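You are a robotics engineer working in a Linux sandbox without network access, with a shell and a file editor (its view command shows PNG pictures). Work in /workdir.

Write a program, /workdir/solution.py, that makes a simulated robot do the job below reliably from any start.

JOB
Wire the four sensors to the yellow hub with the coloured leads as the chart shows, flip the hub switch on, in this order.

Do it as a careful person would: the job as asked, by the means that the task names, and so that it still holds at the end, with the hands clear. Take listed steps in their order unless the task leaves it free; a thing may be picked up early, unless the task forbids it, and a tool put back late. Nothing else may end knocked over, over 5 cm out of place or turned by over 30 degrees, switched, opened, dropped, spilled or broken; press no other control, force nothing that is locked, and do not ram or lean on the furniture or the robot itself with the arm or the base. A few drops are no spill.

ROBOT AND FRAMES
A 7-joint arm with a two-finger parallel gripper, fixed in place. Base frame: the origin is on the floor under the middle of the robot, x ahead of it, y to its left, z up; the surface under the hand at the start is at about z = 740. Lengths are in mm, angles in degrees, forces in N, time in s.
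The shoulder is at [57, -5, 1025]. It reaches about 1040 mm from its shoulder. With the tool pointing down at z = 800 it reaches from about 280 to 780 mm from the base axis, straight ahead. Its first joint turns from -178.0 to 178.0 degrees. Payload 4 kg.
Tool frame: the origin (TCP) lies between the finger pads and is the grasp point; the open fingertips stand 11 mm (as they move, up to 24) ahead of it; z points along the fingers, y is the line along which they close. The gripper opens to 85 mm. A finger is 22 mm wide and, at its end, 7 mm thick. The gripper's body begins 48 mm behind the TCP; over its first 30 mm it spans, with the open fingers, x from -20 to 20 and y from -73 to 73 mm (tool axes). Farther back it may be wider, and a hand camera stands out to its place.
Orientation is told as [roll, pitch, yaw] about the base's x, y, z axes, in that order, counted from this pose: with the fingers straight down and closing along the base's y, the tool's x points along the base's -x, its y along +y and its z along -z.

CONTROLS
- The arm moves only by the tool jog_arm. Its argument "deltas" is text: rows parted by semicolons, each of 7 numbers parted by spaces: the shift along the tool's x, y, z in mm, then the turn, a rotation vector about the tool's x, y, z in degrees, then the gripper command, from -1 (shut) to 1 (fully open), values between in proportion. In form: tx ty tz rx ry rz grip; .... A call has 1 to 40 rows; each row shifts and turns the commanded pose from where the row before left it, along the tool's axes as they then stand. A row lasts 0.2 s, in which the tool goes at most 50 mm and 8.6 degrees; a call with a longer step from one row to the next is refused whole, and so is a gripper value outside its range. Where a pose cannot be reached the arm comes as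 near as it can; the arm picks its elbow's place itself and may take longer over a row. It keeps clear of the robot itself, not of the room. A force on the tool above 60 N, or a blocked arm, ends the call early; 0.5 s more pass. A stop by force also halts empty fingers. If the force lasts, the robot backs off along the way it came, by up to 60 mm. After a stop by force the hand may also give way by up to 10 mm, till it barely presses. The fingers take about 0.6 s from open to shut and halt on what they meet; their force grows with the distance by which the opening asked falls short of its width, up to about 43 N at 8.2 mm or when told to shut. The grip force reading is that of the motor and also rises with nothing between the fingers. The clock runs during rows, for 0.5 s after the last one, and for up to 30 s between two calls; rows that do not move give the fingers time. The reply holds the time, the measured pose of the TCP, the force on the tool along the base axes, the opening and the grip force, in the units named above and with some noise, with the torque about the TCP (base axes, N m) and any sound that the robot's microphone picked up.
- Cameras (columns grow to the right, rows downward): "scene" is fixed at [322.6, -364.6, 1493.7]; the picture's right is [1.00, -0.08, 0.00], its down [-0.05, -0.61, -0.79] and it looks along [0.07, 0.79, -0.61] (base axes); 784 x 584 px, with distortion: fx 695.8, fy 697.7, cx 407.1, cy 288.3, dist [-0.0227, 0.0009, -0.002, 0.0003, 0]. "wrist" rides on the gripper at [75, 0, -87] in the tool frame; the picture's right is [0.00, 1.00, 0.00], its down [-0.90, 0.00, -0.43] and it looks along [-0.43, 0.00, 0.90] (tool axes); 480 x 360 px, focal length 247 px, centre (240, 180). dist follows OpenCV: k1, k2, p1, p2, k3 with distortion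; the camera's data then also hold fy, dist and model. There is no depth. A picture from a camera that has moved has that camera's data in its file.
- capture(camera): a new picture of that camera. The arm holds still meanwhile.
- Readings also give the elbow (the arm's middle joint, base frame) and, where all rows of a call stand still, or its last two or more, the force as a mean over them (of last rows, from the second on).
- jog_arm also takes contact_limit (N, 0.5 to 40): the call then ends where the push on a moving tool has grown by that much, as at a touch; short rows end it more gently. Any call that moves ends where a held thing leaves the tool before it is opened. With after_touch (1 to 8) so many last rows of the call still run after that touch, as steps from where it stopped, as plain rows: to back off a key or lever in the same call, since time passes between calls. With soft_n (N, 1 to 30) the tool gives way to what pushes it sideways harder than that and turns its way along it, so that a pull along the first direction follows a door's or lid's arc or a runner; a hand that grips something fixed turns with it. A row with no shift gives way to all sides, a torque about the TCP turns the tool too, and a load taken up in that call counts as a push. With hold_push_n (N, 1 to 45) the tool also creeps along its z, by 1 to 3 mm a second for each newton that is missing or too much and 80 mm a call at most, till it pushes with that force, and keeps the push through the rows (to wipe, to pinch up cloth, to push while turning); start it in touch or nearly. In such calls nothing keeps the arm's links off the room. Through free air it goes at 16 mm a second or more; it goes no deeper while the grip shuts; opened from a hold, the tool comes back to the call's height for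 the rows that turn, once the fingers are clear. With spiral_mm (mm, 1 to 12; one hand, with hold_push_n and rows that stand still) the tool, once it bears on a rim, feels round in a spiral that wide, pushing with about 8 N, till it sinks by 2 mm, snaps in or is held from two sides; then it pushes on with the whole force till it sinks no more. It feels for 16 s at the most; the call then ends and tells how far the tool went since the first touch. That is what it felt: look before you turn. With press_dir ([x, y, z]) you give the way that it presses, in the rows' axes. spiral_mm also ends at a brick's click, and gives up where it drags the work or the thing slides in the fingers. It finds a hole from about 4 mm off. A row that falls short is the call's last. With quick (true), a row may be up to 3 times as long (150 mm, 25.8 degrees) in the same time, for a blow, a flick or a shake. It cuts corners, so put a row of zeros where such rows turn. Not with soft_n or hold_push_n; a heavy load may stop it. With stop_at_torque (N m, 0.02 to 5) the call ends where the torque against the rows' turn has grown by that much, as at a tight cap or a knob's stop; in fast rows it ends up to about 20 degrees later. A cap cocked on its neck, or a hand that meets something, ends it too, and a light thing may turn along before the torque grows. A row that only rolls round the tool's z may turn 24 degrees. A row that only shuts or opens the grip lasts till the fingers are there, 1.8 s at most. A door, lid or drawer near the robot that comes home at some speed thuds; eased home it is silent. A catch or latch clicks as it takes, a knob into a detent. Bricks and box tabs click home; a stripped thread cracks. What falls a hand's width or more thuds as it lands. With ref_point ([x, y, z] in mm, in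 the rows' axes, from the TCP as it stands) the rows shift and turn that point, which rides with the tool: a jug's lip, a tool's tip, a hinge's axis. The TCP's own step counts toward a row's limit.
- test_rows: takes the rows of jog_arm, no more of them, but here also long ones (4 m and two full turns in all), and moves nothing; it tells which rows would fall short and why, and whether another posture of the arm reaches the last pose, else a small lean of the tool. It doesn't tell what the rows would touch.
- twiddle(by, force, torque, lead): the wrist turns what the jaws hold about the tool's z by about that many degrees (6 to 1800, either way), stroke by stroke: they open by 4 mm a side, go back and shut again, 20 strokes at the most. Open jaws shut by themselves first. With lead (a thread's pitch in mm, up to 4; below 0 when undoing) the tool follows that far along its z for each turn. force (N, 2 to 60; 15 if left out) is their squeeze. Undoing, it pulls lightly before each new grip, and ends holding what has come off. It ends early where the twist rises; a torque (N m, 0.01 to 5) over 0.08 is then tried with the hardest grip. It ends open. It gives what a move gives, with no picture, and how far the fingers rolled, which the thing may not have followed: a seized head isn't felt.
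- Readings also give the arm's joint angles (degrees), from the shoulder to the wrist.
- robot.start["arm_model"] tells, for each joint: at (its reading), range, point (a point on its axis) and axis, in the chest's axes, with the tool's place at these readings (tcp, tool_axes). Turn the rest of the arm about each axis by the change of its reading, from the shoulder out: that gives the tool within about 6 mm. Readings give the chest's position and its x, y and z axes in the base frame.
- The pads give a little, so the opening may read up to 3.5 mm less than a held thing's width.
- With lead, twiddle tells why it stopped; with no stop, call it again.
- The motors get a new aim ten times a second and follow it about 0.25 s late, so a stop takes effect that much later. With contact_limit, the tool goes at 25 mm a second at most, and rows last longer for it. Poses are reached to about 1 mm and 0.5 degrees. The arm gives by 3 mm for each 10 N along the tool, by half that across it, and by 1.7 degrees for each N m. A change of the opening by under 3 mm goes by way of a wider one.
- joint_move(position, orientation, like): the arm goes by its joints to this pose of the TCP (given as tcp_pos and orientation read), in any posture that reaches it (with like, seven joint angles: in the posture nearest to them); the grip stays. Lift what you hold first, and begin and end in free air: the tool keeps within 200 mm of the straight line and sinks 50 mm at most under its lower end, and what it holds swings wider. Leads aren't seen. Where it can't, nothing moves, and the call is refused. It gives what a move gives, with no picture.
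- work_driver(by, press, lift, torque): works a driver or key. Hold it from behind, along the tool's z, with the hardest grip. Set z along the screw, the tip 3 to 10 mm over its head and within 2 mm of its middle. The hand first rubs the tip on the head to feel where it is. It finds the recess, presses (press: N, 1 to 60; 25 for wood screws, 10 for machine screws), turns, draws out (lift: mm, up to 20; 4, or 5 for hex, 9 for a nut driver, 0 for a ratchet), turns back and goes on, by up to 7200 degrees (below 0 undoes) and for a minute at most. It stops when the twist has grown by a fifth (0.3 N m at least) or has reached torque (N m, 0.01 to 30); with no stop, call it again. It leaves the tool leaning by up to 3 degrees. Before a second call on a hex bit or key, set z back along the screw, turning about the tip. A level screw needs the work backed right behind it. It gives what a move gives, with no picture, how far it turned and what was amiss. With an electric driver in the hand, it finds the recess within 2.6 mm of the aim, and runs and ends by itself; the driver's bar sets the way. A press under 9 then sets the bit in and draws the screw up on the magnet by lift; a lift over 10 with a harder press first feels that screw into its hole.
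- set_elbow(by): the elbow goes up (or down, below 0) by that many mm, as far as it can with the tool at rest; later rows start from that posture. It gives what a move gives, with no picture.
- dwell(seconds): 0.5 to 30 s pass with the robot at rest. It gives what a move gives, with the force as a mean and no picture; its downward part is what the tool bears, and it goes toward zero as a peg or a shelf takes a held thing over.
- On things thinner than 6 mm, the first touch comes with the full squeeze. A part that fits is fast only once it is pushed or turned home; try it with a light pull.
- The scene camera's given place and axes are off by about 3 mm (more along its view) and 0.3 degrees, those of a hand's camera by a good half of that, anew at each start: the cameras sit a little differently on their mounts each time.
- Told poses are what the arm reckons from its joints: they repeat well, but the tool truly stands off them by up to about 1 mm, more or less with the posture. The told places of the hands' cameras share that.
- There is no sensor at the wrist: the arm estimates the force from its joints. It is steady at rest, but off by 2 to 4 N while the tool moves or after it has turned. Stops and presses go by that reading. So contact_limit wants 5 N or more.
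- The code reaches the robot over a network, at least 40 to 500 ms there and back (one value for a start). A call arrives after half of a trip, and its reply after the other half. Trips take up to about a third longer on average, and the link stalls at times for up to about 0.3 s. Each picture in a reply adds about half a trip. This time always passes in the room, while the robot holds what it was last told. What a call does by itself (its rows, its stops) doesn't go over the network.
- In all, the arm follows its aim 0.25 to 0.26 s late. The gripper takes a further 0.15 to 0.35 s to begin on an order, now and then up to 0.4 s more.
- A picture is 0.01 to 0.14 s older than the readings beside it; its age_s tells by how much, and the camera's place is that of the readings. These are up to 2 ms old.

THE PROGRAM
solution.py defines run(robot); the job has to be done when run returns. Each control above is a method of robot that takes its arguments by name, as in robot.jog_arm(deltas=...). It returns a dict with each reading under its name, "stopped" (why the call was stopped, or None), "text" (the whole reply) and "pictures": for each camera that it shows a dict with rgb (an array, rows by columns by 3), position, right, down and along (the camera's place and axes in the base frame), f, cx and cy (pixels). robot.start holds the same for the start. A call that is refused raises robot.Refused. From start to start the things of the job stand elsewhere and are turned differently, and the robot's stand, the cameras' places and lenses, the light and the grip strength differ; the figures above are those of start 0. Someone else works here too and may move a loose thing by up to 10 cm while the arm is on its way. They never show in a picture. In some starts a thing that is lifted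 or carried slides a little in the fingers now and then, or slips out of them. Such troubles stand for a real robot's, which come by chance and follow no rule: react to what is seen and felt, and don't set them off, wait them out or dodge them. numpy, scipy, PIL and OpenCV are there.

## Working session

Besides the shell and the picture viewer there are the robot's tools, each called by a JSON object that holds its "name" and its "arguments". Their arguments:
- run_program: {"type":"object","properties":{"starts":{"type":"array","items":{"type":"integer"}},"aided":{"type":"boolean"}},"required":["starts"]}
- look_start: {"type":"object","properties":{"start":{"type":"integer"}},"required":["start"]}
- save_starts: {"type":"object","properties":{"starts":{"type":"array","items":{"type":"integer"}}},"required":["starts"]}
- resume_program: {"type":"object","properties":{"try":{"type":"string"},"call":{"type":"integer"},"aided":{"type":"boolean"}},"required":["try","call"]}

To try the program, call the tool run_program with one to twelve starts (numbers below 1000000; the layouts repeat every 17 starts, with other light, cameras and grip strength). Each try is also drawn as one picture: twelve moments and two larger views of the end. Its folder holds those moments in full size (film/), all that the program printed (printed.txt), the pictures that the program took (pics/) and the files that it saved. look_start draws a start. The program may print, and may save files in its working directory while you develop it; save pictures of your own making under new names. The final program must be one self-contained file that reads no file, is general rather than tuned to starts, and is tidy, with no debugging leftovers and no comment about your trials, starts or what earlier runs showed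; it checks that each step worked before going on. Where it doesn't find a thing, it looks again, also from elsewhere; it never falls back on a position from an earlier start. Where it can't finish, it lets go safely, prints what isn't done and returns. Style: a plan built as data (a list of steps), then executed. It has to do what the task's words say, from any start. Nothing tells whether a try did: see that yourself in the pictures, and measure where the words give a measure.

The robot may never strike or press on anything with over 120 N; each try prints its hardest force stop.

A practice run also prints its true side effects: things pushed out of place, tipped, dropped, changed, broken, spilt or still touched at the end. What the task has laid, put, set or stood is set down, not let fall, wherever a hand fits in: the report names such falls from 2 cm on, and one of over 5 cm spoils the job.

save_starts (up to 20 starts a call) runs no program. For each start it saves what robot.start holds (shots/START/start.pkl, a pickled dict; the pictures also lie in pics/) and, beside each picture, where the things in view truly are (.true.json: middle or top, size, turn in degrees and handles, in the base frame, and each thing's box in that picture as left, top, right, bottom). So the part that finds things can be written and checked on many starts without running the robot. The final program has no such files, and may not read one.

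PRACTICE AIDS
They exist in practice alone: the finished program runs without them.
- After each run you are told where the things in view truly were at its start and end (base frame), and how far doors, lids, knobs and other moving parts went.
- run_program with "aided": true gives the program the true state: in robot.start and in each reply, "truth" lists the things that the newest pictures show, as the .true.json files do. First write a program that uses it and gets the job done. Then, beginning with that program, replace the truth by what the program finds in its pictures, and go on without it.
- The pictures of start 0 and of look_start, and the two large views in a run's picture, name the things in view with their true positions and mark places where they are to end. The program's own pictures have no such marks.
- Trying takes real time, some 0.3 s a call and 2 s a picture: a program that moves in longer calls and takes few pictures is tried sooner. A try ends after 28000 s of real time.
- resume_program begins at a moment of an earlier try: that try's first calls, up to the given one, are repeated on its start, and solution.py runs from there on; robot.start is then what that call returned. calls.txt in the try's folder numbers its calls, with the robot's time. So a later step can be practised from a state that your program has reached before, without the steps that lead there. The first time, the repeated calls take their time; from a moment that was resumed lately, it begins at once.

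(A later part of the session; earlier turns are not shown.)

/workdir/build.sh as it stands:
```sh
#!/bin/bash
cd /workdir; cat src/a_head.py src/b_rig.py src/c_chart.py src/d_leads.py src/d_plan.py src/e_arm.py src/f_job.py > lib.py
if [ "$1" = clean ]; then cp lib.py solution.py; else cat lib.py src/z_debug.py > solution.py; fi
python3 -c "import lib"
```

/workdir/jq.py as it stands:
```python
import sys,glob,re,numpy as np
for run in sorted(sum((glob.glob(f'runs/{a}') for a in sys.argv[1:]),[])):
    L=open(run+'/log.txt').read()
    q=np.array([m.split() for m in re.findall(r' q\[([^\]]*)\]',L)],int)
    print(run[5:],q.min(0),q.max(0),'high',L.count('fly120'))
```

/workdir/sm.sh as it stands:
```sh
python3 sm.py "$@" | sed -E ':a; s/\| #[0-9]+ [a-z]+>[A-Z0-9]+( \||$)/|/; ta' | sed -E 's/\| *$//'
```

```bash
cd /workdir && grep -E "NOTE|TROUBLE|fly" runs/024_start731055/log.txt; ./build.sh && cp -r src src_v6
```

```text
  fly120 lean 29
```

{"name": "run_program", "arguments": {"starts": [262144,577001,731055,61,65,68,69,70,71,72,73,74], "aided": true}}

```text
start 262144: the program ran to its end; ended at 630 s after 400 calls; force stops 0; side effects: none; picture: runs/025_start262144/film.png
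truly, at the start (base frame, mm): yellow lead middle [192.0, 512.0, 743.0]; yellow plug middle [234.0, 629.0, 747.0], turned -40.0 degrees; yellow plug middle [295.0, 605.0, 747.0], turned -35.0 degrees; black lead middle [365.0, 224.0, 743.0]; black plug middle [393.0, 352.0, 747.0], turned -24.0 degrees; black plug middle [441.0, 329.0, 747.0], turned -30.0 degrees; orange lead middle [394.0, 253.0, 745.0]; orange plug middle [513.0, 307.0, 747.0], turned -79.0 degrees; orange plug middle [525.0, 254.0, 747.0], turned -76.0 degrees; blue lead middle [206.0, 483.0, 745.0]; blue plug middle [329.0, 530.0, 747.0], turned -79.0 degrees; blue plug middle [336.0, 477.0, 747.0], turned -78.0 degrees; hub switch middle [489.0, 489.0, 831.0], turned to 0.0 degrees (shut 0.0, open 90.0)
truly, at the end (base frame, mm): yellow lead middle [285.0, 465.0, 760.0]; yellow plug middle [293.0, 625.0, 785.0], turned -45.0 degrees; yellow plug middle [444.0, 473.0, 785.0], turned -45.0 degrees; black lead middle [416.0, 339.0, 761.0]; black plug middle [416.0, 501.0, 785.0], turned -44.0 degrees; black plug middle [586.0, 331.0, 785.0], turned -45.0 degrees; orange lead middle [489.0, 252.0, 761.0]; orange plug middle [529.0, 388.0, 785.0], turned -45.0 degrees; orange plug middle [625.0, 293.0, 785.0], turned -45.0 degrees; blue lead middle [322.0, 429.0, 761.0]; blue plug middle [331.0, 586.0, 785.0], turned -45.0 degrees; blue plug middle [495.0, 415.0, 784.0], turned -54.0 degrees; hub switch middle [489.0, 489.0, 831.0], turned to 90.0 degrees (shut 0.0, open 90.0); wiring chart middle [638.0, 625.0, 873.0], turned -48.0 degrees
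truly, parts that move: hub switch turns from 0 (shut) to 90 (open) degrees: 0 at the start, 0 to 90 on the way, 90 at the end
The chart shows yellow: LOW to 3, blue: MID to 5, black: HIGH to 2, orange: TOP to 6
seat plug 7 of 8: the fingers met something beside the black plug
seat plug 7 of 8: the fingers met something beside the black plug
seat plug 7 of 8: the black plug is not where it was seen
seat plug 7 of 8: the black plug is not where it was seen
Done: the sensors are wired as the chart shows and the hub is switched on.

start 577001: the program ran to its end; ended at 525 s after 310 calls; force stops 0; side effects: none; picture: runs/025_start577001/film.png
truly, at the start (base frame, mm): yellow lead middle [192.0, 512.0, 743.0]; yellow plug middle [234.0, 629.0, 747.0], turned -40.0 degrees; yellow plug middle [295.0, 605.0, 747.0], turned -35.0 degrees; black lead middle [365.0, 224.0, 743.0]; black plug middle [393.0, 352.0, 747.0], turned -24.0 degrees; black plug middle [441.0, 329.0, 747.0], turned -30.0 degrees; orange lead middle [394.0, 253.0, 745.0]; orange plug middle [513.0, 307.0, 747.0], turned -79.0 degrees; orange plug middle [525.0, 254.0, 747.0], turned -76.0 degrees; blue lead middle [206.0, 483.0, 745.0]; blue plug middle [329.0, 530.0, 747.0], turned -79.0 degrees; blue plug middle [336.0, 477.0, 747.0], turned -78.0 degrees; hub switch middle [489.0, 489.0, 831.0], turned to 0.0 degrees (shut 0.0, open 90.0)
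truly, at the end (base frame, mm): yellow lead middle [287.0, 463.0, 761.0]; yellow plug middle [292.0, 625.0, 786.0], turned -45.0 degrees; yellow plug middle [444.0, 473.0, 785.0], turned -45.0 degrees; black lead middle [418.0, 336.0, 762.0]; black plug middle [416.0, 501.0, 785.0], turned -45.0 degrees; black plug middle [586.0, 331.0, 785.0], turned -45.0 degrees; orange lead middle [484.0, 258.0, 760.0]; orange plug middle [529.0, 388.0, 785.0], turned -45.0 degrees; orange plug middle [625.0, 293.0, 785.0], turned -45.0 degrees; blue lead middle [352.0, 442.0, 774.0]; blue plug middle [331.0, 586.0, 785.0], turned 135.0 degrees; blue plug middle [501.0, 416.0, 785.0], turned 135.0 degrees; hub switch middle [489.0, 489.0, 831.0], turned to 90.0 degrees (shut 0.0, open 90.0); wiring chart middle [638.0, 625.0, 873.0], turned -48.0 degrees
truly, parts that move: hub switch turns from 0 (shut) to 90 (open) degrees: 0 at the start, 0 to 90 on the way, 90 at the end
The chart shows yellow: LOW to 3, blue: MID to 5, black: HIGH to 2, orange: TOP to 6
Done: the sensors are wired as the chart shows and the hub is switched on.

start 731055: the program ran to its end; ended at 527 s after 289 calls; force stops 0; side effects: none; picture: runs/025_start731055/film.png
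truly, at the start (base frame, mm): yellow lead middle [192.0, 512.0, 743.0]; yellow plug middle [234.0, 629.0, 747.0], turned -40.0 degrees; yellow plug middle [295.0, 605.0, 747.0], turned -35.0 degrees; black lead middle [365.0, 224.0, 743.0]; black plug middle [393.0, 352.0, 747.0], turned -24.0 degrees; black plug middle [441.0, 329.0, 747.0], turned -30.0 degrees; orange lead middle [394.0, 253.0, 745.0]; orange plug middle [513.0, 307.0, 747.0], turned -79.0 degrees; orange plug middle [525.0, 254.0, 747.0], turned -76.0 degrees; blue lead middle [206.0, 483.0, 745.0]; blue plug middle [329.0, 530.0, 747.0], turned -79.0 degrees; blue plug middle [336.0, 477.0, 747.0], turned -78.0 degrees; hub switch middle [489.0, 489.0, 831.0], turned to 0.0 degrees (shut 0.0, open 90.0)
truly, at the end (base frame, mm): yellow lead middle [287.0, 463.0, 761.0]; yellow plug middle [293.0, 625.0, 785.0], turned -45.0 degrees; yellow plug middle [444.0, 473.0, 785.0], turned -45.0 degrees; black lead middle [423.0, 332.0, 762.0]; black plug middle [416.0, 501.0, 785.0], turned -44.0 degrees; black plug middle [586.0, 331.0, 786.0], turned -45.0 degrees; orange lead middle [489.0, 252.0, 761.0]; orange plug middle [529.0, 388.0, 786.0], turned -44.0 degrees; orange plug middle [625.0, 293.0, 785.0], turned -46.0 degrees; blue lead middle [352.0, 442.0, 775.0]; blue plug middle [332.0, 586.0, 785.0], turned 136.0 degrees; blue plug middle [501.0, 416.0, 785.0], turned 135.0 degrees; hub switch middle [489.0, 489.0, 831.0], turned to 90.0 degrees (shut 0.0, open 90.0); wiring chart middle [638.0, 625.0, 873.0], turned -48.0 degrees
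truly, parts that move: hub switch turns from 0 (shut) to 90 (open) degrees: 0 at the start, 0 to 90 on the way, 90 at the end
The chart shows yellow: LOW to 3, blue: MID to 5, black: HIGH to 2, orange: TOP to 6
Done: the sensors are wired as the chart shows and the hub is switched on.

start 61: the program ran to its end; ended at 474 s after 279 calls; force stops 0; side effects: none; picture: runs/025_start61/film.png
truly, at the start (base frame, mm): yellow lead middle [350.0, 170.0, 744.0]; yellow plug middle [481.0, 208.0, 747.0], turned -82.0 degrees; yellow plug middle [472.0, 161.0, 747.0], turned -85.0 degrees; black lead middle [363.0, -109.0, 743.0]; black plug middle [482.0, -55.0, 747.0], turned -77.0 degrees; black plug middle [493.0, -108.0, 747.0], turned -77.0 degrees; orange lead middle [371.0, -224.0, 743.0]; orange plug middle [498.0, -193.0, 747.0], turned -88.0 degrees; orange plug middle [500.0, -247.0, 747.0], turned -88.0 degrees; blue lead middle [391.0, 79.0, 743.0]; blue plug middle [517.0, 41.0, 747.0], turned -117.0 degrees; blue plug middle [491.0, -6.0, 747.0], turned -119.0 degrees; hub switch middle [592.0, 0.0, 831.0], turned to 0.0 degrees (shut 0.0, open 90.0)
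truly, at the end (base frame, mm): yellow lead middle [431.0, 119.0, 762.0]; yellow plug middle [549.0, 235.0, 785.0], turned -90.0 degrees; yellow plug middle [549.0, 20.0, 785.0], turned -90.0 degrees; black lead middle [434.0, -53.0, 760.0]; black plug middle [549.0, 60.0, 785.0], turned -90.0 degrees; black plug middle [549.0, -180.0, 785.0], turned -91.0 degrees; orange lead middle [424.0, -164.0, 762.0]; orange plug middle [549.0, -100.0, 785.0], turned -90.0 degrees; orange plug middle [549.0, -235.0, 785.0], turned -90.0 degrees; blue lead middle [433.0, 64.0, 763.0]; blue plug middle [549.0, 180.0, 785.0], turned -91.0 degrees; blue plug middle [549.0, -60.0, 785.0], turned -90.0 degrees; hub switch middle [592.0, 0.0, 831.0], turned to 90.0 degrees (shut 0.0, open 90.0); wiring chart middle [792.0, 16.0, 873.0], turned -87.0 degrees
truly, parts that move: hub switch turns from 0 (shut) to 90 (open) degrees: 0 at the start, 0 to 90 on the way, 90 at the end
The chart shows yellow: LOW to 3, blue: MID to 5, black: HIGH to 2, orange: TOP to 6
Done: the sensors are wired as the chart shows and the hub is switched on.

start 65: the program ran to its end; ended at 574 s after 312 calls; force stops 0; side effects: none; picture: runs/025_start65/film.png
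truly, at the start (base frame, mm): yellow lead middle [158.0, 466.0, 743.0]; yellow plug middle [261.0, 546.0, 747.0], turned -64.0 degrees; yellow plug middle [285.0, 497.0, 747.0], turned -64.0 degrees; black lead middle [313.0, 282.0, 743.0]; black plug middle [408.0, 372.0, 747.0], turned -58.0 degrees; black plug middle [436.0, 326.0, 747.0], turned -58.0 degrees; orange lead middle [397.0, 151.0, 743.0]; orange plug middle [450.0, 271.0, 747.0], turned -36.0 degrees; orange plug middle [494.0, 239.0, 747.0], turned -36.0 degrees; blue lead middle [356.0, 344.0, 748.0]; blue plug middle [371.0, 473.0, 747.0], turned -17.0 degrees; blue plug middle [422.0, 457.0, 747.0], turned -17.0 degrees; hub switch middle [489.0, 489.0, 831.0], turned to 0.0 degrees (shut 0.0, open 90.0)
truly, at the end (base frame, mm): yellow lead middle [284.0, 465.0, 761.0]; yellow plug middle [293.0, 625.0, 785.0], turned -45.0 degrees; yellow plug middle [445.0, 473.0, 785.0], turned -45.0 degrees; black lead middle [421.0, 333.0, 761.0]; black plug middle [417.0, 501.0, 785.0], turned -44.0 degrees; black plug middle [586.0, 331.0, 785.0], turned -45.0 degrees; orange lead middle [492.0, 250.0, 760.0]; orange plug middle [529.0, 388.0, 785.0], turned -45.0 degrees; orange plug middle [625.0, 292.0, 785.0], turned -45.0 degrees; blue lead middle [336.0, 419.0, 764.0]; blue plug middle [331.0, 586.0, 785.0], turned -45.0 degrees; blue plug middle [501.0, 416.0, 785.0], turned -45.0 degrees; hub switch middle [489.0, 489.0, 831.0], turned to 90.0 degrees (shut 0.0, open 90.0); wiring chart middle [656.0, 618.0, 873.0], turned -48.0 degrees
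truly, parts that move: hub switch turns from 0 (shut) to 90 (open) degrees: 0 at the start, 0 to 90 on the way, 90 at the end
The chart shows yellow: LOW to 3, blue: MID to 5, black: HIGH to 2, orange: TOP to 6
Done: the sensors are wired as the chart shows and the hub is switched on.

start 68: the program ran to its end; ended at 530 s after 305 calls; force stops 0; side effects: none; picture: runs/025_start68/film.png
truly, at the start (base frame, mm): yellow lead middle [115.0, 454.0, 743.0]; yellow plug middle [204.0, 549.0, 747.0], turned -55.0 degrees; yellow plug middle [236.0, 505.0, 747.0], turned -55.0 degrees; black lead middle [332.0, 182.0, 743.0]; black plug middle [364.0, 308.0, 747.0], turned -25.0 degrees; black plug middle [413.0, 285.0, 747.0], turned -25.0 degrees; orange lead middle [436.0, 142.0, 743.0]; orange plug middle [494.0, 260.0, 747.0], turned -39.0 degrees; orange plug middle [536.0, 226.0, 747.0], turned -39.0 degrees; blue lead middle [287.0, 331.0, 743.0]; blue plug middle [344.0, 448.0, 747.0], turned -38.0 degrees; blue plug middle [386.0, 415.0, 747.0], turned -38.0 degrees; hub switch middle [454.0, 454.0, 831.0], turned to 0.0 degrees (shut 0.0, open 90.0)
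truly, at the end (base frame, mm): yellow lead middle [248.0, 430.0, 762.0]; yellow plug middle [257.0, 590.0, 785.0], turned -45.0 degrees; yellow plug middle [409.0, 437.0, 785.0], turned -45.0 degrees; black lead middle [385.0, 298.0, 763.0]; black plug middle [381.0, 466.0, 785.0], turned -45.0 degrees; black plug middle [551.0, 296.0, 785.0], turned -45.0 degrees; orange lead middle [447.0, 224.0, 761.0]; orange plug middle [494.0, 353.0, 785.0], turned -45.0 degrees; orange plug middle [589.0, 257.0, 785.0], turned -45.0 degrees; blue lead middle [301.0, 383.0, 761.0]; blue plug middle [296.0, 551.0, 785.0], turned -45.0 degrees; blue plug middle [466.0, 381.0, 785.0], turned -45.0 degrees; hub switch middle [454.0, 454.0, 831.0], turned to 89.9 degrees (shut 0.0, open 90.0); wiring chart middle [654.0, 542.0, 873.0], turned -47.0 degrees
truly, parts that move: hub switch turns from 0 (shut) to 90 (open) degrees: 0 at the start, 0 to 89.9 on the way, 89.9 at the end
The chart shows yellow: LOW to 3, blue: MID to 5, black: HIGH to 2, orange: TOP to 6
Done: the sensors are wired as the chart shows and the hub is switched on.

start 69: the program ran to its end; ended at 693 s after 456 calls; force stops 0; side effects: none; picture: runs/025_start69/film.png
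truly, at the start (base frame, mm): yellow lead middle [131.0, 556.0, 743.0]; yellow plug middle [238.0, 632.0, 747.0], turned -66.0 degrees; yellow plug middle [260.0, 582.0, 747.0], turned -66.0 degrees; black lead middle [302.0, 220.0, 743.0]; black plug middle [353.0, 324.0, 747.0], turned -45.0 degrees; black plug middle [424.0, 302.0, 747.0], turned -50.0 degrees; orange lead middle [493.0, 93.0, 743.0]; orange plug middle [510.0, 222.0, 747.0], turned -19.0 degrees; orange plug middle [561.0, 205.0, 747.0], turned -19.0 degrees; blue lead middle [266.0, 351.0, 743.0]; blue plug middle [328.0, 460.0, 747.0], turned -38.0 degrees; blue plug middle [372.0, 434.0, 747.0], turned -44.0 degrees; hub switch middle [454.0, 454.0, 831.0], turned to 0.0 degrees (shut 0.0, open 90.0)
truly, at the end (base frame, mm): yellow lead middle [270.0, 411.0, 752.0]; yellow plug middle [251.0, 586.0, 747.0], turned 3.0 degrees; yellow plug middle [409.0, 438.0, 785.0], turned -45.0 degrees; black lead middle [389.0, 296.0, 760.0]; black plug middle [381.0, 466.0, 785.0], turned -45.0 degrees; black plug middle [550.0, 296.0, 785.0], turned -46.0 degrees; orange lead middle [453.0, 217.0, 762.0]; orange plug middle [494.0, 353.0, 785.0], turned -45.0 degrees; orange plug middle [589.0, 257.0, 785.0], turned -45.0 degrees; blue lead middle [303.0, 381.0, 761.0]; blue plug middle [296.0, 551.0, 785.0], turned -45.0 degrees; blue plug middle [466.0, 381.0, 785.0], turned -45.0 degrees; hub switch middle [454.0, 454.0, 831.0], turned to 0.0 degrees (shut 0.0, open 90.0); wiring chart middle [578.0, 622.0, 873.0], turned -48.0 degrees
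truly, parts that move: hub switch turns from 0 (shut) to 90 (open) degrees: 0 at the start, 0 to 0 on the way, 0 at the end
The chart shows yellow: LOW to 3, blue: MID to 5, black: HIGH to 2, orange: TOP to 6
seat plug 8 of 8: the yellow plug is not where it was seen
seat plug 8 of 8: the yellow plug is not where it was seen
seat plug 8 of 8: the yellow plug is not where it was seen
seat plug 8 of 8: the yellow plug is not where it was seen
seat plug 8 of 8: the yellow plug is not where it was seen
seat plug 8 of 8: the yellow plug is not where it was seen
seat plug 8 of 8: the yellow plug is not where it was seen
seat plug 8 of 8: the yellow plug is not where it was seen
Not done: seat plug 8 of 8; check the wiring; switch the hub on; take the hand away
The yellow lead is not in LOW.

start 70: the program ran to its end; ended at 622 s after 337 calls; force stops 0; side effects: none; picture: runs/025_start70/film.png
truly, at the start (base frame, mm): yellow lead middle [131.0, 532.0, 743.0]; yellow plug middle [243.0, 599.0, 747.0], turned -71.0 degrees; yellow plug middle [261.0, 548.0, 747.0], turned -71.0 degrees; black lead middle [361.0, 262.0, 744.0]; black plug middle [411.0, 383.0, 747.0], turned -36.0 degrees; black plug middle [455.0, 351.0, 747.0], turned -36.0 degrees; orange lead middle [334.0, 127.0, 743.0]; orange plug middle [390.0, 245.0, 747.0], turned -37.0 degrees; orange plug middle [433.0, 213.0, 747.0], turned -37.0 degrees; blue lead middle [257.0, 355.0, 743.0]; blue plug middle [280.0, 483.0, 747.0], turned -22.0 degrees; blue plug middle [330.0, 463.0, 747.0], turned -22.0 degrees; hub switch middle [419.0, 489.0, 831.0], turned to 0.0 degrees (shut 0.0, open 90.0)
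truly, at the end (base frame, mm): yellow lead middle [213.0, 465.0, 762.0]; yellow plug middle [222.0, 625.0, 785.0], turned -45.0 degrees; yellow plug middle [374.0, 473.0, 785.0], turned -45.0 degrees; black lead middle [348.0, 335.0, 763.0]; black plug middle [346.0, 501.0, 785.0], turned -44.0 degrees; black plug middle [515.0, 331.0, 786.0], turned -45.0 degrees; orange lead middle [415.0, 255.0, 761.0]; orange plug middle [459.0, 388.0, 785.0], turned -45.0 degrees; orange plug middle [554.0, 292.0, 785.0], turned -45.0 degrees; blue lead middle [262.0, 422.0, 759.0]; blue plug middle [261.0, 586.0, 785.0], turned -45.0 degrees; blue plug middle [430.0, 417.0, 784.0], turned -47.0 degrees; hub switch middle [419.0, 489.0, 831.0], turned to 90.0 degrees (shut 0.0, open 90.0)
truly, parts that move: hub switch turns from 0 (shut) to 90 (open) degrees: 0 at the start, 0 to 90 on the way, 90 at the end
The chart shows yellow: LOW to 3, blue: MID to 5, black: HIGH to 2, orange: TOP to 6
Done: the sensors are wired as the chart shows and the hub is switched on.

start 71: the program ran to its end; ended at 460 s after 279 calls; force stops 0; side effects: none; picture: runs/025_start71/film.png
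truly, at the start (base frame, mm): yellow lead middle [130.0, 324.0, 743.0]; yellow plug middle [227.0, 412.0, 747.0], turned -59.0 degrees; yellow plug middle [253.0, 366.0, 747.0], turned -63.0 degrees; black lead middle [319.0, 295.0, 743.0]; black plug middle [438.0, 345.0, 747.0], turned -80.0 degrees; black plug middle [452.0, 291.0, 747.0], turned -80.0 degrees; orange lead middle [451.0, 71.0, 743.0]; orange plug middle [526.0, 178.0, 747.0], turned -47.0 degrees; orange plug middle [563.0, 139.0, 747.0], turned -47.0 degrees; blue lead middle [244.0, 351.0, 744.0]; blue plug middle [339.0, 475.0, 747.0], turned -46.0 degrees; blue plug middle [339.0, 393.0, 747.0], turned -41.0 degrees; hub switch middle [489.0, 419.0, 831.0], turned to 0.0 degrees (shut 0.0, open 90.0)
truly, at the end (base frame, mm): yellow lead middle [284.0, 395.0, 763.0]; yellow plug middle [293.0, 554.0, 785.0], turned -45.0 degrees; yellow plug middle [444.0, 402.0, 786.0], turned -45.0 degrees; black lead middle [418.0, 266.0, 760.0]; black plug middle [416.0, 430.0, 785.0], turned -45.0 degrees; black plug middle [586.0, 261.0, 785.0], turned -45.0 degrees; orange lead middle [491.0, 179.0, 762.0]; orange plug middle [529.0, 317.0, 785.0], turned -45.0 degrees; orange plug middle [625.0, 222.0, 785.0], turned -45.0 degrees; blue lead middle [336.0, 348.0, 762.0]; blue plug middle [331.0, 515.0, 786.0], turned -45.0 degrees; blue plug middle [501.0, 346.0, 785.0], turned -45.0 degrees; hub switch middle [489.0, 419.0, 831.0], turned to 90.0 degrees (shut 0.0, open 90.0); wiring chart middle [604.0, 591.0, 873.0], turned -47.0 degrees
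truly, parts that move: hub switch turns from 0 (shut) to 90 (open) degrees: 0 at the start, 0 to 90 on the way, 90 at the end
The chart shows yellow: LOW to 3, blue: MID to 5, black: HIGH to 2, orange: TOP to 6
Done: the sensors are wired as the chart shows and the hub is switched on.

start 72: the program ran to its end; ended at 550 s after 288 calls; force stops 0; side effects: none; picture: runs/025_start72/film.png
truly, at the start (base frame, mm): yellow lead middle [192.0, 512.0, 743.0]; yellow plug middle [234.0, 629.0, 747.0], turned -40.0 degrees; yellow plug middle [295.0, 605.0, 747.0], turned -35.0 degrees; black lead middle [365.0, 224.0, 743.0]; black plug middle [393.0, 352.0, 747.0], turned -24.0 degrees; black plug middle [441.0, 329.0, 747.0], turned -30.0 degrees; orange lead middle [394.0, 253.0, 745.0]; orange plug middle [513.0, 307.0, 747.0], turned -79.0 degrees; orange plug middle [525.0, 254.0, 747.0], turned -76.0 degrees; blue lead middle [206.0, 483.0, 745.0]; blue plug middle [329.0, 530.0, 747.0], turned -79.0 degrees; blue plug middle [336.0, 477.0, 747.0], turned -78.0 degrees; hub switch middle [489.0, 489.0, 831.0], turned to 0.0 degrees (shut 0.0, open 90.0)
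truly, at the end (base frame, mm): yellow lead middle [287.0, 463.0, 761.0]; yellow plug middle [292.0, 625.0, 785.0], turned -45.0 degrees; yellow plug middle [444.0, 473.0, 785.0], turned -45.0 degrees; black lead middle [420.0, 335.0, 762.0]; black plug middle [416.0, 501.0, 785.0], turned -45.0 degrees; black plug middle [586.0, 331.0, 785.0], turned -46.0 degrees; orange lead middle [482.0, 260.0, 761.0]; orange plug middle [529.0, 388.0, 785.0], turned -45.0 degrees; orange plug middle [625.0, 293.0, 785.0], turned -46.0 degrees; blue lead middle [352.0, 442.0, 774.0]; blue plug middle [332.0, 586.0, 785.0], turned 136.0 degrees; blue plug middle [501.0, 416.0, 785.0], turned 135.0 degrees; hub switch middle [489.0, 489.0, 831.0], turned to 90.0 degrees (shut 0.0, open 90.0); wiring chart middle [638.0, 625.0, 873.0], turned -48.0 degrees
truly, parts that move: hub switch turns from 0 (shut) to 90 (open) degrees: 0 at the start, 0 to 90 on the way, 90 at the end
The chart shows yellow: LOW to 3, blue: MID to 5, black: HIGH to 2, orange: TOP to 6
Done: the sensors are wired as the chart shows and the hub is switched on.

start 73: the program ran to its end; ended at 463 s after 290 calls; force stops 0; side effects: none; picture: runs/025_start73/film.png
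truly, at the start (base frame, mm): yellow lead middle [301.0, 48.0, 744.0]; yellow plug middle [400.0, 134.0, 747.0], turned -61.0 degrees; yellow plug middle [426.0, 86.0, 747.0], turned -62.0 degrees; black lead middle [342.0, -169.0, 743.0]; black plug middle [467.0, -132.0, 747.0], turned -86.0 degrees; black plug middle [471.0, -186.0, 747.0], turned -86.0 degrees; orange lead middle [415.0, -298.0, 743.0]; orange plug middle [541.0, -262.0, 747.0], turned -86.0 degrees; orange plug middle [545.0, -316.0, 747.0], turned -86.0 degrees; blue lead middle [391.0, 21.0, 743.0]; blue plug middle [519.0, 45.0, 747.0], turned -91.0 degrees; blue plug middle [518.0, -9.0, 747.0], turned -91.0 degrees; hub switch middle [592.0, -50.0, 831.0], turned to 0.0 degrees (shut 0.0, open 90.0)
truly, at the end (base frame, mm): yellow lead middle [430.0, 80.0, 761.0]; yellow plug middle [549.0, 185.0, 785.0], turned -90.0 degrees; yellow plug middle [549.0, -30.0, 785.0], turned -90.0 degrees; black lead middle [433.0, -110.0, 762.0]; black plug middle [549.0, 10.0, 785.0], turned -90.0 degrees; black plug middle [549.0, -230.0, 785.0], turned -90.0 degrees; orange lead middle [424.0, -214.0, 762.0]; orange plug middle [549.0, -150.0, 785.0], turned -90.0 degrees; orange plug middle [549.0, -285.0, 786.0], turned -90.0 degrees; blue lead middle [433.0, 9.0, 761.0]; blue plug middle [549.0, 130.0, 785.0], turned -90.0 degrees; blue plug middle [549.0, -110.0, 785.0], turned -90.0 degrees; hub switch middle [592.0, -50.0, 831.0], turned to 90.0 degrees (shut 0.0, open 90.0); wiring chart middle [800.0, -108.0, 873.0], turned -93.0 degrees
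truly, parts that move: hub switch turns from 0 (shut) to 90 (open) degrees: 0 at the start, 0 to 90 on the way, 90 at the end
The chart shows yellow: LOW to 3, blue: MID to 5, black: HIGH to 2, orange: TOP to 6
Done: the sensors are wired as the chart shows and the hub is switched on.

start 74: the program ran to its end; ended at 479 s after 285 calls; force stops 0; side effects: none; picture: runs/025_start74/film.png
truly, at the start (base frame, mm): yellow lead middle [163.0, 441.0, 743.0]; yellow plug middle [219.0, 559.0, 747.0], turned -37.0 degrees; yellow plug middle [262.0, 526.0, 747.0], turned -37.0 degrees; black lead middle [343.0, 233.0, 743.0]; black plug middle [428.0, 332.0, 747.0], turned -52.0 degrees; black plug middle [461.0, 290.0, 747.0], turned -52.0 degrees; orange lead middle [513.0, 101.0, 743.0]; orange plug middle [519.0, 232.0, 747.0], turned -15.0 degrees; orange plug middle [572.0, 218.0, 747.0], turned -15.0 degrees; blue lead middle [272.0, 243.0, 744.0]; blue plug middle [292.0, 371.0, 747.0], turned -20.0 degrees; blue plug middle [339.0, 355.0, 747.0], turned -21.0 degrees; hub switch middle [454.0, 454.0, 831.0], turned to 0.0 degrees (shut 0.0, open 90.0)
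truly, at the end (base frame, mm): yellow lead middle [251.0, 428.0, 762.0]; yellow plug middle [257.0, 589.0, 785.0], turned -45.0 degrees; yellow plug middle [409.0, 438.0, 785.0], turned -45.0 degrees; black lead middle [385.0, 299.0, 761.0]; black plug middle [381.0, 466.0, 785.0], turned -45.0 degrees; black plug middle [551.0, 296.0, 785.0], turned -45.0 degrees; orange lead middle [451.0, 219.0, 762.0]; orange plug middle [494.0, 353.0, 785.0], turned -45.0 degrees; orange plug middle [589.0, 257.0, 785.0], turned -45.0 degrees; blue lead middle [308.0, 377.0, 759.0]; blue plug middle [297.0, 549.0, 785.0], turned -41.0 degrees; blue plug middle [466.0, 381.0, 785.0], turned -45.0 degrees; hub switch middle [454.0, 454.0, 831.0], turned to 90.0 degrees (shut 0.0, open 90.0); wiring chart middle [550.0, 643.0, 873.0], turned -45.0 degrees
truly, parts that move: hub switch turns from 0 (shut) to 90 (open) degrees: 0 at the start, 0 to 90 on the way, 90 at the end
The chart shows yellow: LOW to 3, blue: MID to 5, black: HIGH to 2, orange: TOP to 6
Done: the sensors are wired as the chart shows and the hub is switched on.
```

```bash
cd /workdir && ./sm.sh '025*'; python3 jq.py '025*'; grep -E "^scan|HANDLE|take|park|inserted" runs/025_start69/log.txt | cut -c1-200 | tail -32 | head -22; cat rv.py
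```

```text
025_start61 
025_start65 | #222 blu>MID b-27,c3.7 park | #246 blu>MID in[ 2.2  0.7 -2.1] 
025_start68 | #190 blu>5 b-29,c3.3 park | #267 ora>TOP b-4,c2.4
025_start69 | #223 blu>MID b-17,c3.7 park | #295 yel>LOW !!the yellow plug is not where it was seen | #328 yel>LOW !!the yellow plug is not where it was seen | #355 yel>LOW !!the yellow plug is not where it was seen | #382 yel>LOW !!the yellow plug is not where it was seen | #402 yel>LOW !!the yellow plug is not where it was seen | #422 yel>LOW !!the yellow plug is not where it was seen | #435 yel>LOW !!the yellow plug is not where it was seen | #450 yel>LOW !!the yellow plug is not where it was seen
025_start70 | #134 ora>P b11,c3.1 park | #211 yel>LOW b-4,c1.6 | #270 bla>HIGH b-29,c4.3 park 
025_start71 | #240 yel>3 b-4,c1.9
025_start72 | #191 yel>LOW b-9,c1.7 
025_start73 
025_start74 
    slides #175[ 0.1  0.7 -0.4]t93
025_start262144 | #220 ora>P b-27,c3.7 park | #244 bla>HIGH b-17,c3.8 !!the fingers met something beside the black plug | #265 bla>HIGH b-9,c3.8 !!the fingers met something beside the black plug | #282 bla>HIGH !!the black plug is not where it was seen | #296 bla>HIGH !!the black plug is not where it was seen | #309 bla>HIGH b-27,c5.8 park 
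025_start577001 | #191 bla>HIGH b-27,c3.6 park | #268 yel>LOW b-9,c1.9
025_start731055 
025_start262144 [  -2   39  -60   49 -148  -83 -109] [ 56  70  -6 118 -79 -13  19] high 10
025_start577001 [   0   42  -62   49 -151  -82  -92] [ 55  70 -26 115 -88 -11  20] high 9
025_start61 [ -63   28  -57   83 -154  -66  -91] [  12   54  -18  123 -106  -20   12] high 8
025_start65 [  -1   42  -59   47 -144  -83  -92] [ 56  68 -25 114 -84 -17  19] high 9
025_start68 [  -8   34  -60   63 -150  -75  -84] [  56   62    4  118 -109    0   13] high 9
025_start69 [  -6   34  -60   69 -145  -66  -86] [  65   60   10  124 -107   14    8] high 8
025_start70 [   6   37  -60   64 -153  -75  -88] [  70   61  -25  116 -108  -22   11] high 10
025_start71 [ -15   36  -61   66 -158  -74 -111] [  49   61  -21  112 -109  -29   19] high 8
025_start72 [   0   45  -62   50 -150  -82  -90] [  56   69  -31  105 -112  -30   20] high 8
025_start73 [ -73   26  -62   79 -152  -67  -89] [   4   58  -18  126 -105  -15   17] high 8
025_start731055 [  -2   43  -60   49 -151  -82 -113] [  56   70  -16  103 -113  -33   19] high 8
025_start74 [  -5   39  -62   62 -151  -74  -84] [  54   64  -33  113 -109  -28   15] high 8
HANDLE#295 yel[-115.5   35.     9.2] y-1 p-8 q0.44 -> LOW
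scan#297 yel[-48.8 237.6   7. ] y49 p0 q0.89
scan#305 yel[-49.  236.9   7. ] y48 p0 q0.71
scan#311 yel[-49.1 236.1   7. ] y48 p0 q0.84
scan#318 yel[-49.1 236.9   7. ] y49 p0 q0.85
scan#324 yel[-125.5   36.3    7. ] y-5 p0 q0.42
HANDLE#328 yel[-125.5   36.3    7. ] y-5 p0 q0.42 -> LOW
scan#331 yel[-48.8 237.4   7. ] y48 p0 q0.85
scan#338 yel[-49.2 236.1   7. ] y48 p0 q0.84
scan#345 yel[-48.8 237.5   7. ] y49 p0 q0.85
scan#351 yel[-123.9   35.6    8.2] y-2 p-4 q0.42
HANDLE#355 yel[-123.9   35.6    8.2] y-2 p-4 q0.42 -> LOW
scan#358 yel[-48.6 237.7   7. ] y48 p0 q0.83
scan#366 yel[-49.3 235.9   7. ] y48 p0 q0.84
scan#372 yel[-49.  237.3   7. ] y49 p0 q0.86
scan#378 yel[-125.    38.5   16.7] y-12 p32 q0.43
HANDLE#382 yel[-125.    38.5   16.7] y-12 p32 q0.43 -> LOW
scan#384 yel[-49.3 237.1   7. ] y49 p0 q0.86
scan#391 yel[-48.8 237.2   7. ] y48 p0 q0.86
scan#398 yel[-124.9   36.2    7. ] y-5 p0 q0.42
HANDLE#402 yel[-124.9   36.2    7. ] y-5 p0 q0.42 -> LOW
scan#404 yel[-48.7 237.6   7. ] y48 p0 q0.85
import sys,pickle,cv2,numpy as np
# rv.py run out scale cols n...   (montage of recorded views; 'mid' = middle view of each scan)
run,out,sc,cols=sys.argv[1],sys.argv[2],float(sys.argv[3]),int(sys.argv[4])
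R=pickle.load(open(run+'/rec.pkl','rb'))
V={r['n']:r for r in R if r['kind']=='view'}
ns=sys.argv[5:]
if ns==['over']: ns=[s['ns'][1] for s in R if s['kind']=='scan' and V[s['ns'][1]]['hand'][0][2]>200]
elif ns==['close']: ns=[s['ns'][1] for s in R if s['kind']=='scan' and V[s['ns'][1]]['hand'][0][2]<200]
elif ns==['hand']: ns=[n for n,v in V.items() if v['width']<20]
ims=[]
for n in map(int,ns):
    im=cv2.imdecode(V[n]['pic']['rgb'],1)[:,:,::-1].copy()
    im=cv2.resize(im,(int(480*sc),int(360*sc)),interpolation=cv2.INTER_CUBIC)
    cv2.putText(im,str(n),(5,15),0,.5,(0,255,0),1); ims.append(im)
while len(ims)%cols:ims.append(ims[0]*0)
cv2.imwrite(out,np.vstack([np.hstack(ims[i:i+cols]) for i in range(0,len(ims),cols)]))
```

```bash
cd /workdir && cat src/d_leads.py; grep -E "^scan|HANDLE|take|park|inserted" runs/025_start69/log.txt | cut -c1-230 | sed -n '28,42p'; python3 rv.py runs/025_start69 v/a.png 1 3 291 293 295 324 326 328
```

```text
# ---------------------------------------------------------------- the hand's shape

def fingertip(opening):
    """How far the fingertips stand ahead of the TCP; they swing forward as they close."""
    return np.sqrt(57.5 ** 2 - (opening / 2 - 5.7) ** 2) - 33.3


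def hand_boxes(opening):
    """Boxes in the tool's frame round the fingers and their links."""
    tip, pad = fingertip(opening), opening / 2
    parts = [(11, pad, pad + 8, 0, 38), (9, pad, pad + 13, 8, 22), (9, pad, pad + 17, 22, 38),
             (14, pad, pad + 32, 38, 58), (20, pad, pad + 15, 38, 58), (20, 0.6 * pad, pad + 15, 50, 90),
             (14, pad, max(pad + 32, 62), 58, 100)]
    return [((-half, min(side * inner, side * outer), tip - top), (half, max(side * inner, side * outer), tip - foot))
            for half, inner, outer, foot, top in parts for side in (-1, 1)]


PALM_BOX = ((-38, -44, -150), (38, 44, -62))
CAMERA_BOX = ((30, -25, -125), (100, 25, -70))
WRIST_BOX = ((-47, -47, -350), (85, 47, -130))


def gap_to_boxes(points, boxes):
    """Each point's distance from the nearest box."""
    low, high = np.array(boxes, float).transpose(1, 0, 2)
    outside = np.maximum(np.maximum(low - points[:, None], points[:, None] - high), 0.0)
    return np.linalg.norm(outside, axis=2).min(1)


# ---------------------------------------------------------------- seeing the leads

@dataclass
class Plug:
    colour: str
    at: np.ndarray
    yaw: float
    pitch: float = 0.0
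    quality: float = 1.0

    @property
    def pose(self):
        return Pose(self.at, heading(self.yaw, self.pitch))

    @property
    def reversed(self):
        """Whether it points so far from the rig that the hand has to take it back to front."""
        return abs(self.yaw) > 115


def over_plug(places):
    """Points across a plug's top, at these places along it."""
    return np.array([(x, PLUG_RADIUS * np.sin(a), PLUG_RADIUS * np.cos(a)) for x in places for a in (-0.6, 0, 0.6)])


def plug_pattern():
    """Points on and round a plug, weighted by whether its colour belongs there."""
    body = np.linspace(-12, 4, 7)
    groups = [(grid(body, (-6.2, -5, 5, 6.2), [0]), 0.35),
              (over_plug((-12, -8, -4, 0)), 0.1), (over_plug((2.5, 4.8)), 0.2),
              (grid((-24, -21, -18), (-2.8, 0, 2.8), [0]), 0.2), (grid((-38, -34, -30), [0], [0]), 0.15),
              (grid(body, (-10.5, -8.5, 8.5, 10.5), [0]), -0.45), (over_plug((7.2, 10)), -0.25),
              (grid((-34, -30, -26, -22), (-6.5, 6.5), [0]), -0.3)]
    points = np.vstack([group for group, _ in groups])
    return points, np.concatenate([np.full(len(group), weight / len(group)) for group, weight in groups])


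PLUG_POINTS, PLUG_WEIGHTS = plug_pattern()


class LeadView:
    """A hand camera's view, with how much each pixel looks like each lead."""

    def __init__(self, view, hand, opening):
        self.view = view
        hidden = np.zeros(view.rgb.shape[:2], np.uint8)
        shapes = [hand.outward(corners(box)) for box in hand_boxes(opening) + [((-38, -44, -75), (38, 44, -55))]]
        for shape in shapes + [corners(box) for box in RIG_BOXES + [((60, -600, 0), (300, 600, 0))]]:
            cv2.fillConvexPoly(hidden, cv2.convexHull(self._outline(shape)), 1)
        self.clear = 1.0 - cv2.dilate(hidden, np.ones((5, 5))).astype(np.float32)

        rgb = cv2.GaussianBlur(view.rgb.astype(np.float32), (0, 0), 0.7)
        bench = grid(np.arange(-260, -30, 8), np.arange(-290, 330, 8), [0])
        bench = view.sample(rgb, bench)[view.sample(self.clear, bench) > 0.99]
        r, g, b = cv2.split(rgb / np.median(bench if len(bench) > 20 else rgb.reshape(-1, 3), axis=0))
        warmth = 3.0 * (r - b) / (r + g + b + 0.3)
        hue = (g - b) / np.maximum(r - b, 0.01)
        wide, middling, narrow = (np.ones((2 * int(half * view.focal[0] / view.camera.at[2] + spare) + 1,) * 2)
                                  for half, spare in ((13, 0), (3.5, 2), (2.0, 0.5)))
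        warm, cool = (cv2.morphologyEx(np.maximum(sign * warmth, 0), cv2.MORPH_TOPHAT, wide) for sign in (1, -1))
        self.likeness = {"yellow": ramp(warm, 0.12, 0.7) * ramp(hue, 0.5, 0.6),
                         "orange": ramp(warm, 0.15, 0.8) * ramp(hue, 0.6, 0.5), "blue": ramp(cool, 0.2, 1.0)}

        # Unlike a shadow, a black cable is narrow, and a black plug is cooler in tint than the table.
        coloured = ramp(sum(self.likeness.values()), 0.25, 0.55)
        light = np.maximum(np.maximum(r, g), b)
        thin, thick = (1.0 - light / np.maximum(cv2.morphologyEx(np.minimum(cv2.medianBlur(light, 3), 1.1),
                                                                 cv2.MORPH_CLOSE, kernel), 0.05)
                       for kernel in (middling, wide))
        tint = ramp(-cv2.GaussianBlur(warmth, (0, 0), 1.0), 0.0, 0.12)
        dark = np.maximum(ramp(thin, 0.15, 0.5) * ramp(light, 0.8, 0.6), ramp(thick + 0.25 * tint, 0.45, 0.75))
        self.likeness["black"] = cv2.morphologyEx(dark * (1.0 - cv2.dilate(coloured, narrow)), cv2.MORPH_CLOSE, narrow)
        self.in_sight = {colour: self.clear * np.clip(1.0 - coloured + 3.0 * self.likeness[colour], 0.0, 1.0)
                         for colour in COLOURS}

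    def _outline(self, shape):
        """The pixels of a convex shape's corners, cut off just in front of the camera."""
        depth = self.view.camera.inward(shape)[:, 2] - 10.0
        cuts = [a + (b - a) * da / (da - db) for a, da in zip(shape, depth) if da > 0
                for b, db in zip(shape, depth) if db < 0]
        points = np.array(list(shape[depth >= 0]) + cuts)
        return np.round(self.view.project(points)).astype(np.int32) if len(points) else np.full((1, 2), -9, np.int32)

    def sample(self, colour, points):
        """The likeness to a lead at these points, and whether they are in clear sight."""
        return self.view.sample(self.likeness[colour], points), self.view.sample(self.in_sight[colour], points)


def plug_score(views, colour, pose):
    points = pose.outward(PLUG_POINTS)
    likeness, clear = np.array([view.sample(colour, points) for view in views]).transpose(1, 0, 2)
    return PLUG_WEIGHTS @ (((likeness * clear).sum(0) + 0.003) / (clear.sum(0) + 0.01))


def resting_height(pitch):
    """The height of a tipped plug's middle, with its low end on the table."""
    return -(PLUG_SKIN @ heading(0, pitch)[2]).min()


def fit_plug(views, colour, at, yaw):
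    """Fits a plug lying flat; with several views it may also be tipped by its cable, or rest on something."""
    def fit(make, start, steps):
        best, quality = polish(lambda v: plug_score(views, colour, make(*v).pose), start, steps)
        return replace(make(*best), quality=quality)

    def lying(x, y, turn, pitch=0.0, lift=0.0):
        return Plug(colour, vec(x, y, resting_height(pitch) + abs(lift)), wrap(turn), pitch)

    plug = fit(lying, vec(at[0], at[1], yaw), (2, 2, 6))
    if len(views) > 1 and plug.quality > 0.25:
        flat = (*plug.at[:2], plug.yaw)
        others = [(fit(lying, vec(*flat, pitch), (1, 1, 3, 4)), 0.03) for pitch in (-12, 8)]
        others.append((fit(lying, vec(*flat, 0, 4), (1, 1, 3, 8, 3)), 0.06))
        plug = max([(plug, 0.0)] + others, key=lambda pair: pair[0].quality - pair[1])[0]
    return plug


def still_there(lead_view, plug):
    """Whether a new view shows the plug on the line where it was found."""
    shift, quality = polish(lambda v: plug_score([lead_view], plug.colour, plug.pose @ BASE.shifted(vec(*v, 0))),
                            np.zeros(2), (2, 2))
    return quality > 0.35 and abs(shift[1]) < 2.5


def shift_in_jaws(view, pose):
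    """How far ahead of `pose` a held plug lies, going by where its bright collar begins; 0 if that is not seen."""
    places = np.arange(-30.0, 40.0, 0.5)
    grey = np.log(view.rgb.min(2).astype(np.float32) + 10.0)
    profile = view.sample(grey, pose.outward(over_plug(places))).reshape(len(places), -1).mean(1)
    steps = {places[i] - COLLAR_AT: profile[i + 1:i + 6].mean() - profile[i - 20:i - 1].max()
             for i in range(20, len(places) - 6)}
    shift = max(steps, key=lambda each: steps[each] - 0.008 * abs(each))
    return shift if steps[shift] > 0.3 else 0.0


def find_plugs(views, colour):
    """The loose plugs of one colour, best first."""
    spots = []
    for lead_view in views:
        scale = lead_view.view.focal[0] / lead_view.view.camera.at[2]
        bulk = cv2.GaussianBlur(lead_view.likeness[colour] * lead_view.clear, (0, 0), 4.0 * scale)
        rows, columns = np.nonzero((bulk > 0.42) & (bulk == cv2.dilate(bulk, np.ones((int(12 * scale),) * 2))))
        spots += zip(bulk[rows, columns], lead_view.view.at_height(np.column_stack([columns, rows]), PLUG_RADIUS))
    tried, plugs = [], []
    for _, spot in sorted(spots, key=lambda item: -item[0]):
        if len(tried) < 14 and all(np.linalg.norm(spot - other) > 8 for other in tried):
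            tried.append(spot)
            guesses = [(spot + ahead * heading(yaw)[:, 0], yaw) for yaw in range(0, 360, 12) for ahead in (0, 6, 12)]
            plugs.append(fit_plug(views, colour, *max(
                guesses, key=lambda guess: plug_score(views, colour, Pose(guess[0], heading(guess[1]))))))
    kept = []
    for plug in sorted(plugs, key=lambda item: -item.quality):
        body = plug.pose.outward(-6 * X)
        if plug.quality > 0.4 and all(np.linalg.norm(body - other.pose.outward(-6 * X)) > 12 for other in kept):
            kept.append(plug)
    return kept


def trace_lead(views, colour):
    """Points on a lead: each of its pixels, at the height where the other views show the lead too."""
    heights = np.arange(CABLE_RADIUS, 60.0, 1.5)
    clouds = [np.zeros((0, 3))]
    for this in views:
        pixels = np.argwhere(this.likeness[colour] * this.clear > 0.48)[:, ::-1]
        pixels = pixels[::len(pixels) // 2500 + 1]
        if len(pixels) < 20:
            continue
        points = np.stack([this.view.at_height(pixels, z) for z in heights], axis=1)
        agreement = np.mean([likeness * clear + 0.4 * (1.0 - clear) for likeness, clear in
                             (other.sample(colour, points) for other in views if other is not this)], axis=0)
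        pooled = agreement[cKDTree(pixels).query(pixels, 20)[1]].mean(1)
        best = (ndimage.gaussian_filter1d(pooled, 1.0, axis=1) - 0.002 * heights).argmax(1)
        each = np.arange(len(pixels))
        clouds.append(points[each, best][agreement[each, best] > 0.38])
    return np.vstack(clouds)


class Bench:
    """What a few views show of the loose plugs and of the leads."""

    def __init__(self, views, seated):
        self.views = views
        self.seated = {socket: Plug(colour, seated_pose(socket).at, 0.0) for socket, colour in seated.items()}
        self.leads = {colour: trace_lead(views, colour) for colour in COLOURS}
        pixel = np.mean([each.view.camera.at[2] / each.view.focal[0] for each in views])
        self.cable_per_point = pixel ** 2 / (len(views) * 2 * CABLE_RADIUS)
        self.plugs = []
        for colour in COLOURS:
            loose = 2 - list(seated.values()).count(colour)
            if loose:
                self.plugs += [plug for plug in find_plugs(views, colour) if not self._is_seated(plug)][:loose]

    def _is_seated(self, plug):
        """Whether a seated plug of its colour stands before this one in all views that show it."""
        body = plug.pose.outward(-6 * X)
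        views = [each.view for each in self.views if each.sample(plug.colour, body[None])[1][0] > 0.5]
        return any(all(np.linalg.norm(view.at_height(view.project(body), SOCKET_Z) - other.at + 8 * X) < 16
                       for view in views) for other in self.seated.values() if other.colour == plug.colour)

    def cables_near(self, plug):
        """The points of cables round a plug, and, in the plug's frame, those of its own cable's start."""
        foreign = []
        for colour, points in self.leads.items():
            local = plug.pose.inward(points)
            ahead, aside, up = local.T
            itself = (np.abs(aside) < 10.5) & (np.abs(ahead) < PLUG_HALF + 6) & (up < 11)
            tail = (ahead < 0) & (np.abs(aside) < 10.5 + 0.3 * np.maximum(-ahead - PLUG_HALF, 0)) & (up < 11)
            if colour == plug.colour:
                itself |= tail
                own = local[tail]
            elif colour != "black":
                itself &= ahead > 5
            foreign.append(points[~itself & (np.hypot(ahead + 20, aside) < 85)])
        return np.vstack(foreign), own

    def solids(self, plug):
        """Points on the rig and on all plugs but this one."""
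        others = [other for other in (*self.plugs, *self.seated.values()) if np.linalg.norm(other.at - plug.at) > 5]
        return np.vstack([RIG_SKIN] + [other.pose.outward(PLUG_SKIN) for other in others])


def seated_pose(socket):
    return BASE.shifted(vec(SEATED_X, SOCKETS[socket], SOCKET_Z))


def shows_seated(lead_view, socket, colour):
    """Whether the view shows the tail of a plug of this colour standing out of the socket."""
    tail = seated_pose(socket).outward(grid(np.arange(-26, -7, 2), [0], [0]))
    return lead_view.sample(colour, tail)[0].mean() > 0.45


RIG_SKIN = np.vstack([grid(*(np.linspace(a, b, int((b - a) / 6) + 2) for a, b in zip(*box))) for box in RIG_BOXES])
RIG_SKIN = RIG_SKIN[(RIG_SKIN[:, 0] < FACE_X + 1) | (RIG_SKIN[:, 2] > 75) | (np.abs(RIG_SKIN[:, 0] - 18) < 0.5)]
PLUG_SKIN = np.array([(x, radius * np.sin(a), radius * np.cos(a)) for a in np.arange(8) * np.pi / 4 for x, radius in
                      ((-26, 3.5), (-20, 4.5), (-14, 7), (-8, 7), (-2, 7), (4, 7), (10, 7), (16, 7), (21, 2), (26, 2))])


HANDLE#193 yel[-46.7 228.3   7. ] y-23 p0 q0.62 -> 3
scan#195 yel[-46.2 228.    7. ] y-21 p0 q0.94 | yel[-26.8 278.3   7. ] y-22 p0 q0.89 | blu[-93.4  89.2   7. ] y52 p0 q0.89
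  take yel[-46.2 228.    7. ] y-21 p0 q0.94 open 28 back -9 side 0 cost 1.1 [-58.6 232.9  27. ] lean 12 T[-26.3 278.2   7. ] y-21 t90 T[-46.1 227.3   7. ] y-21 t90
  inserted True [-0.7 -0.4 -0.9]
scan#217 yel[-27.4 269.7   7. ] y41 p0 q0.74 | blu[-92.4  90.1   7. ] y52 p0 q0.72
HANDLE#223 blu[-92.4  90.1   7. ] y52 p0 q0.72 -> MID
scan#225 yel[-27.3 269.8   7. ] y40 p0 q0.92 | blu[-92.9  89.8   7. ] y51 p0 q0.91
  take blu[-92.9  89.8   7. ] y51 p0 q0.91 open 28 back -17 side 15 cost 3.7 [-109.3   69.5   27.4] lean 24 T[-93.3  89.4   7. ] y51 t90 T[-42.2 -60.5  45. ] y0 t90
  park at [-115.  110.    7.] 29
scan#243 yel[-49.2 236.7   7. ] y49 p0 q0.75 | blu[-109.7  124.1    7. ] y61 p0 q0.72
HANDLE#247 blu[-109.7  124.1    7. ] y61 p0 q0.72 -> MID
scan#250 yel[-49.1 236.9   7. ] y49 p0 q0.91 | blu[-109.7  123.7    7. ] y61 p0 q0.91
  take blu[-109.7  123.7    7. ] y61 p0 q0.91 open 21 back -4 side -21 cost 0.6 [-111.6  120.2   25.5] lean -0 T[-110.3  123.3    7. ] y60 t90 T[-42.2 -60.5  45. ] y0 t90
  inserted True [ 0.2 -0.6 -0.8]
scan#272 yel[-48.8 236.9   7. ] y48 p0 q0.72Traceback (most recent call last):
  File "/workdir/rv.py", line 12, in <module>
    im=cv2.imdecode(V[n]['pic']['rgb'],1)[:,:,::-1].copy()
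                    ~^^^
KeyError: 291
```

View /workdir/v/a.png

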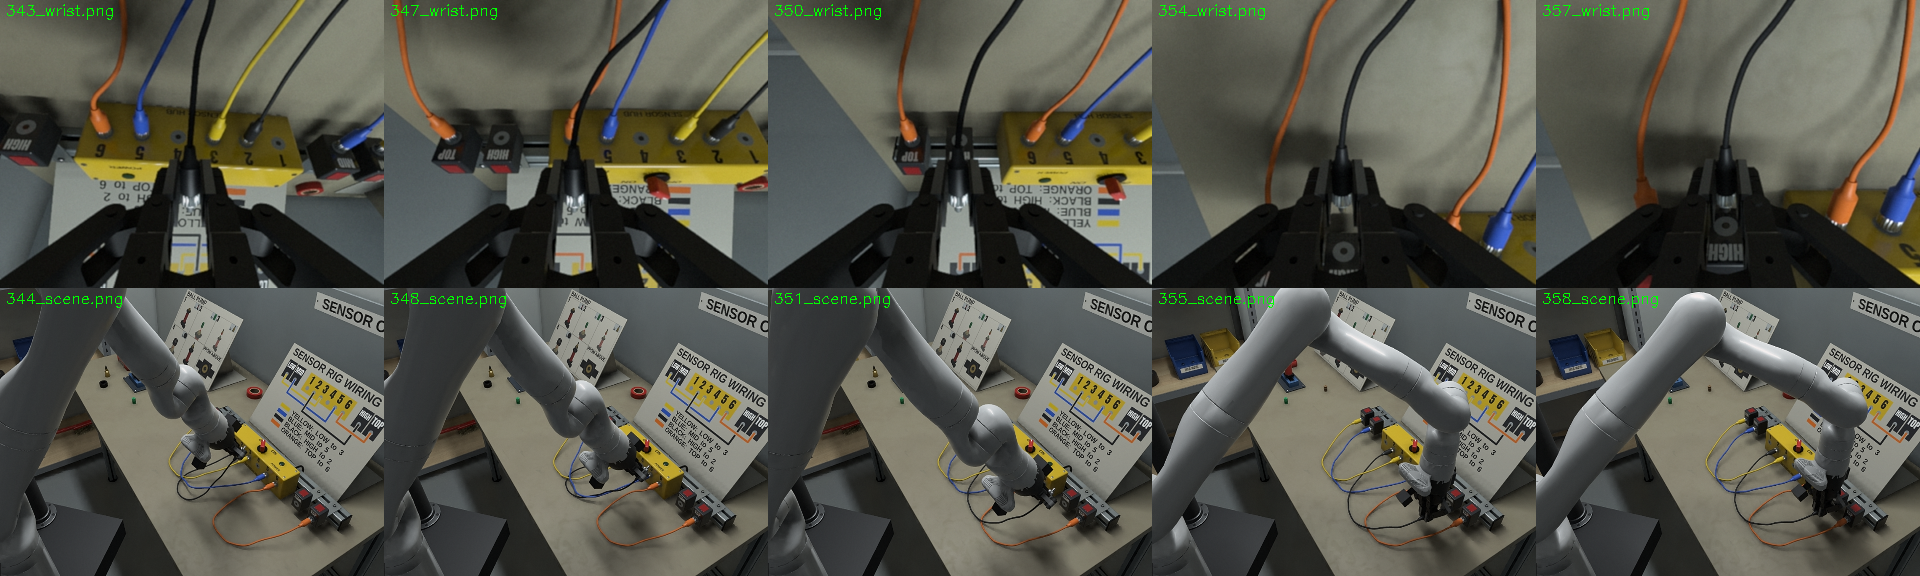

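```bash
cd /workdir && grep -E "^scan|HANDLE" runs/025_start69/log.txt | cut -c1-130 | grep -A5 "scan#272"; python3 rv.py runs/025_start69 v/a.png 1 3 272 297 299
```

```text
scan#272 yel[-48.8 236.9   7. ] y48 p0 q0.72
scan#278 yel[-49.3 236.2   7. ] y48 p0 q0.84
scan#284 yel[-48.9 237.4   7. ] y49 p0 q0.86
scan#290 yel[-115.5   35.     9.2] y-1 p-8 q0.44
HANDLE#295 yel[-115.5   35.     9.2] y-1 p-8 q0.44 -> LOW
scan#297 yel[-48.8 237.6   7. ] y49 p0 q0.89
```

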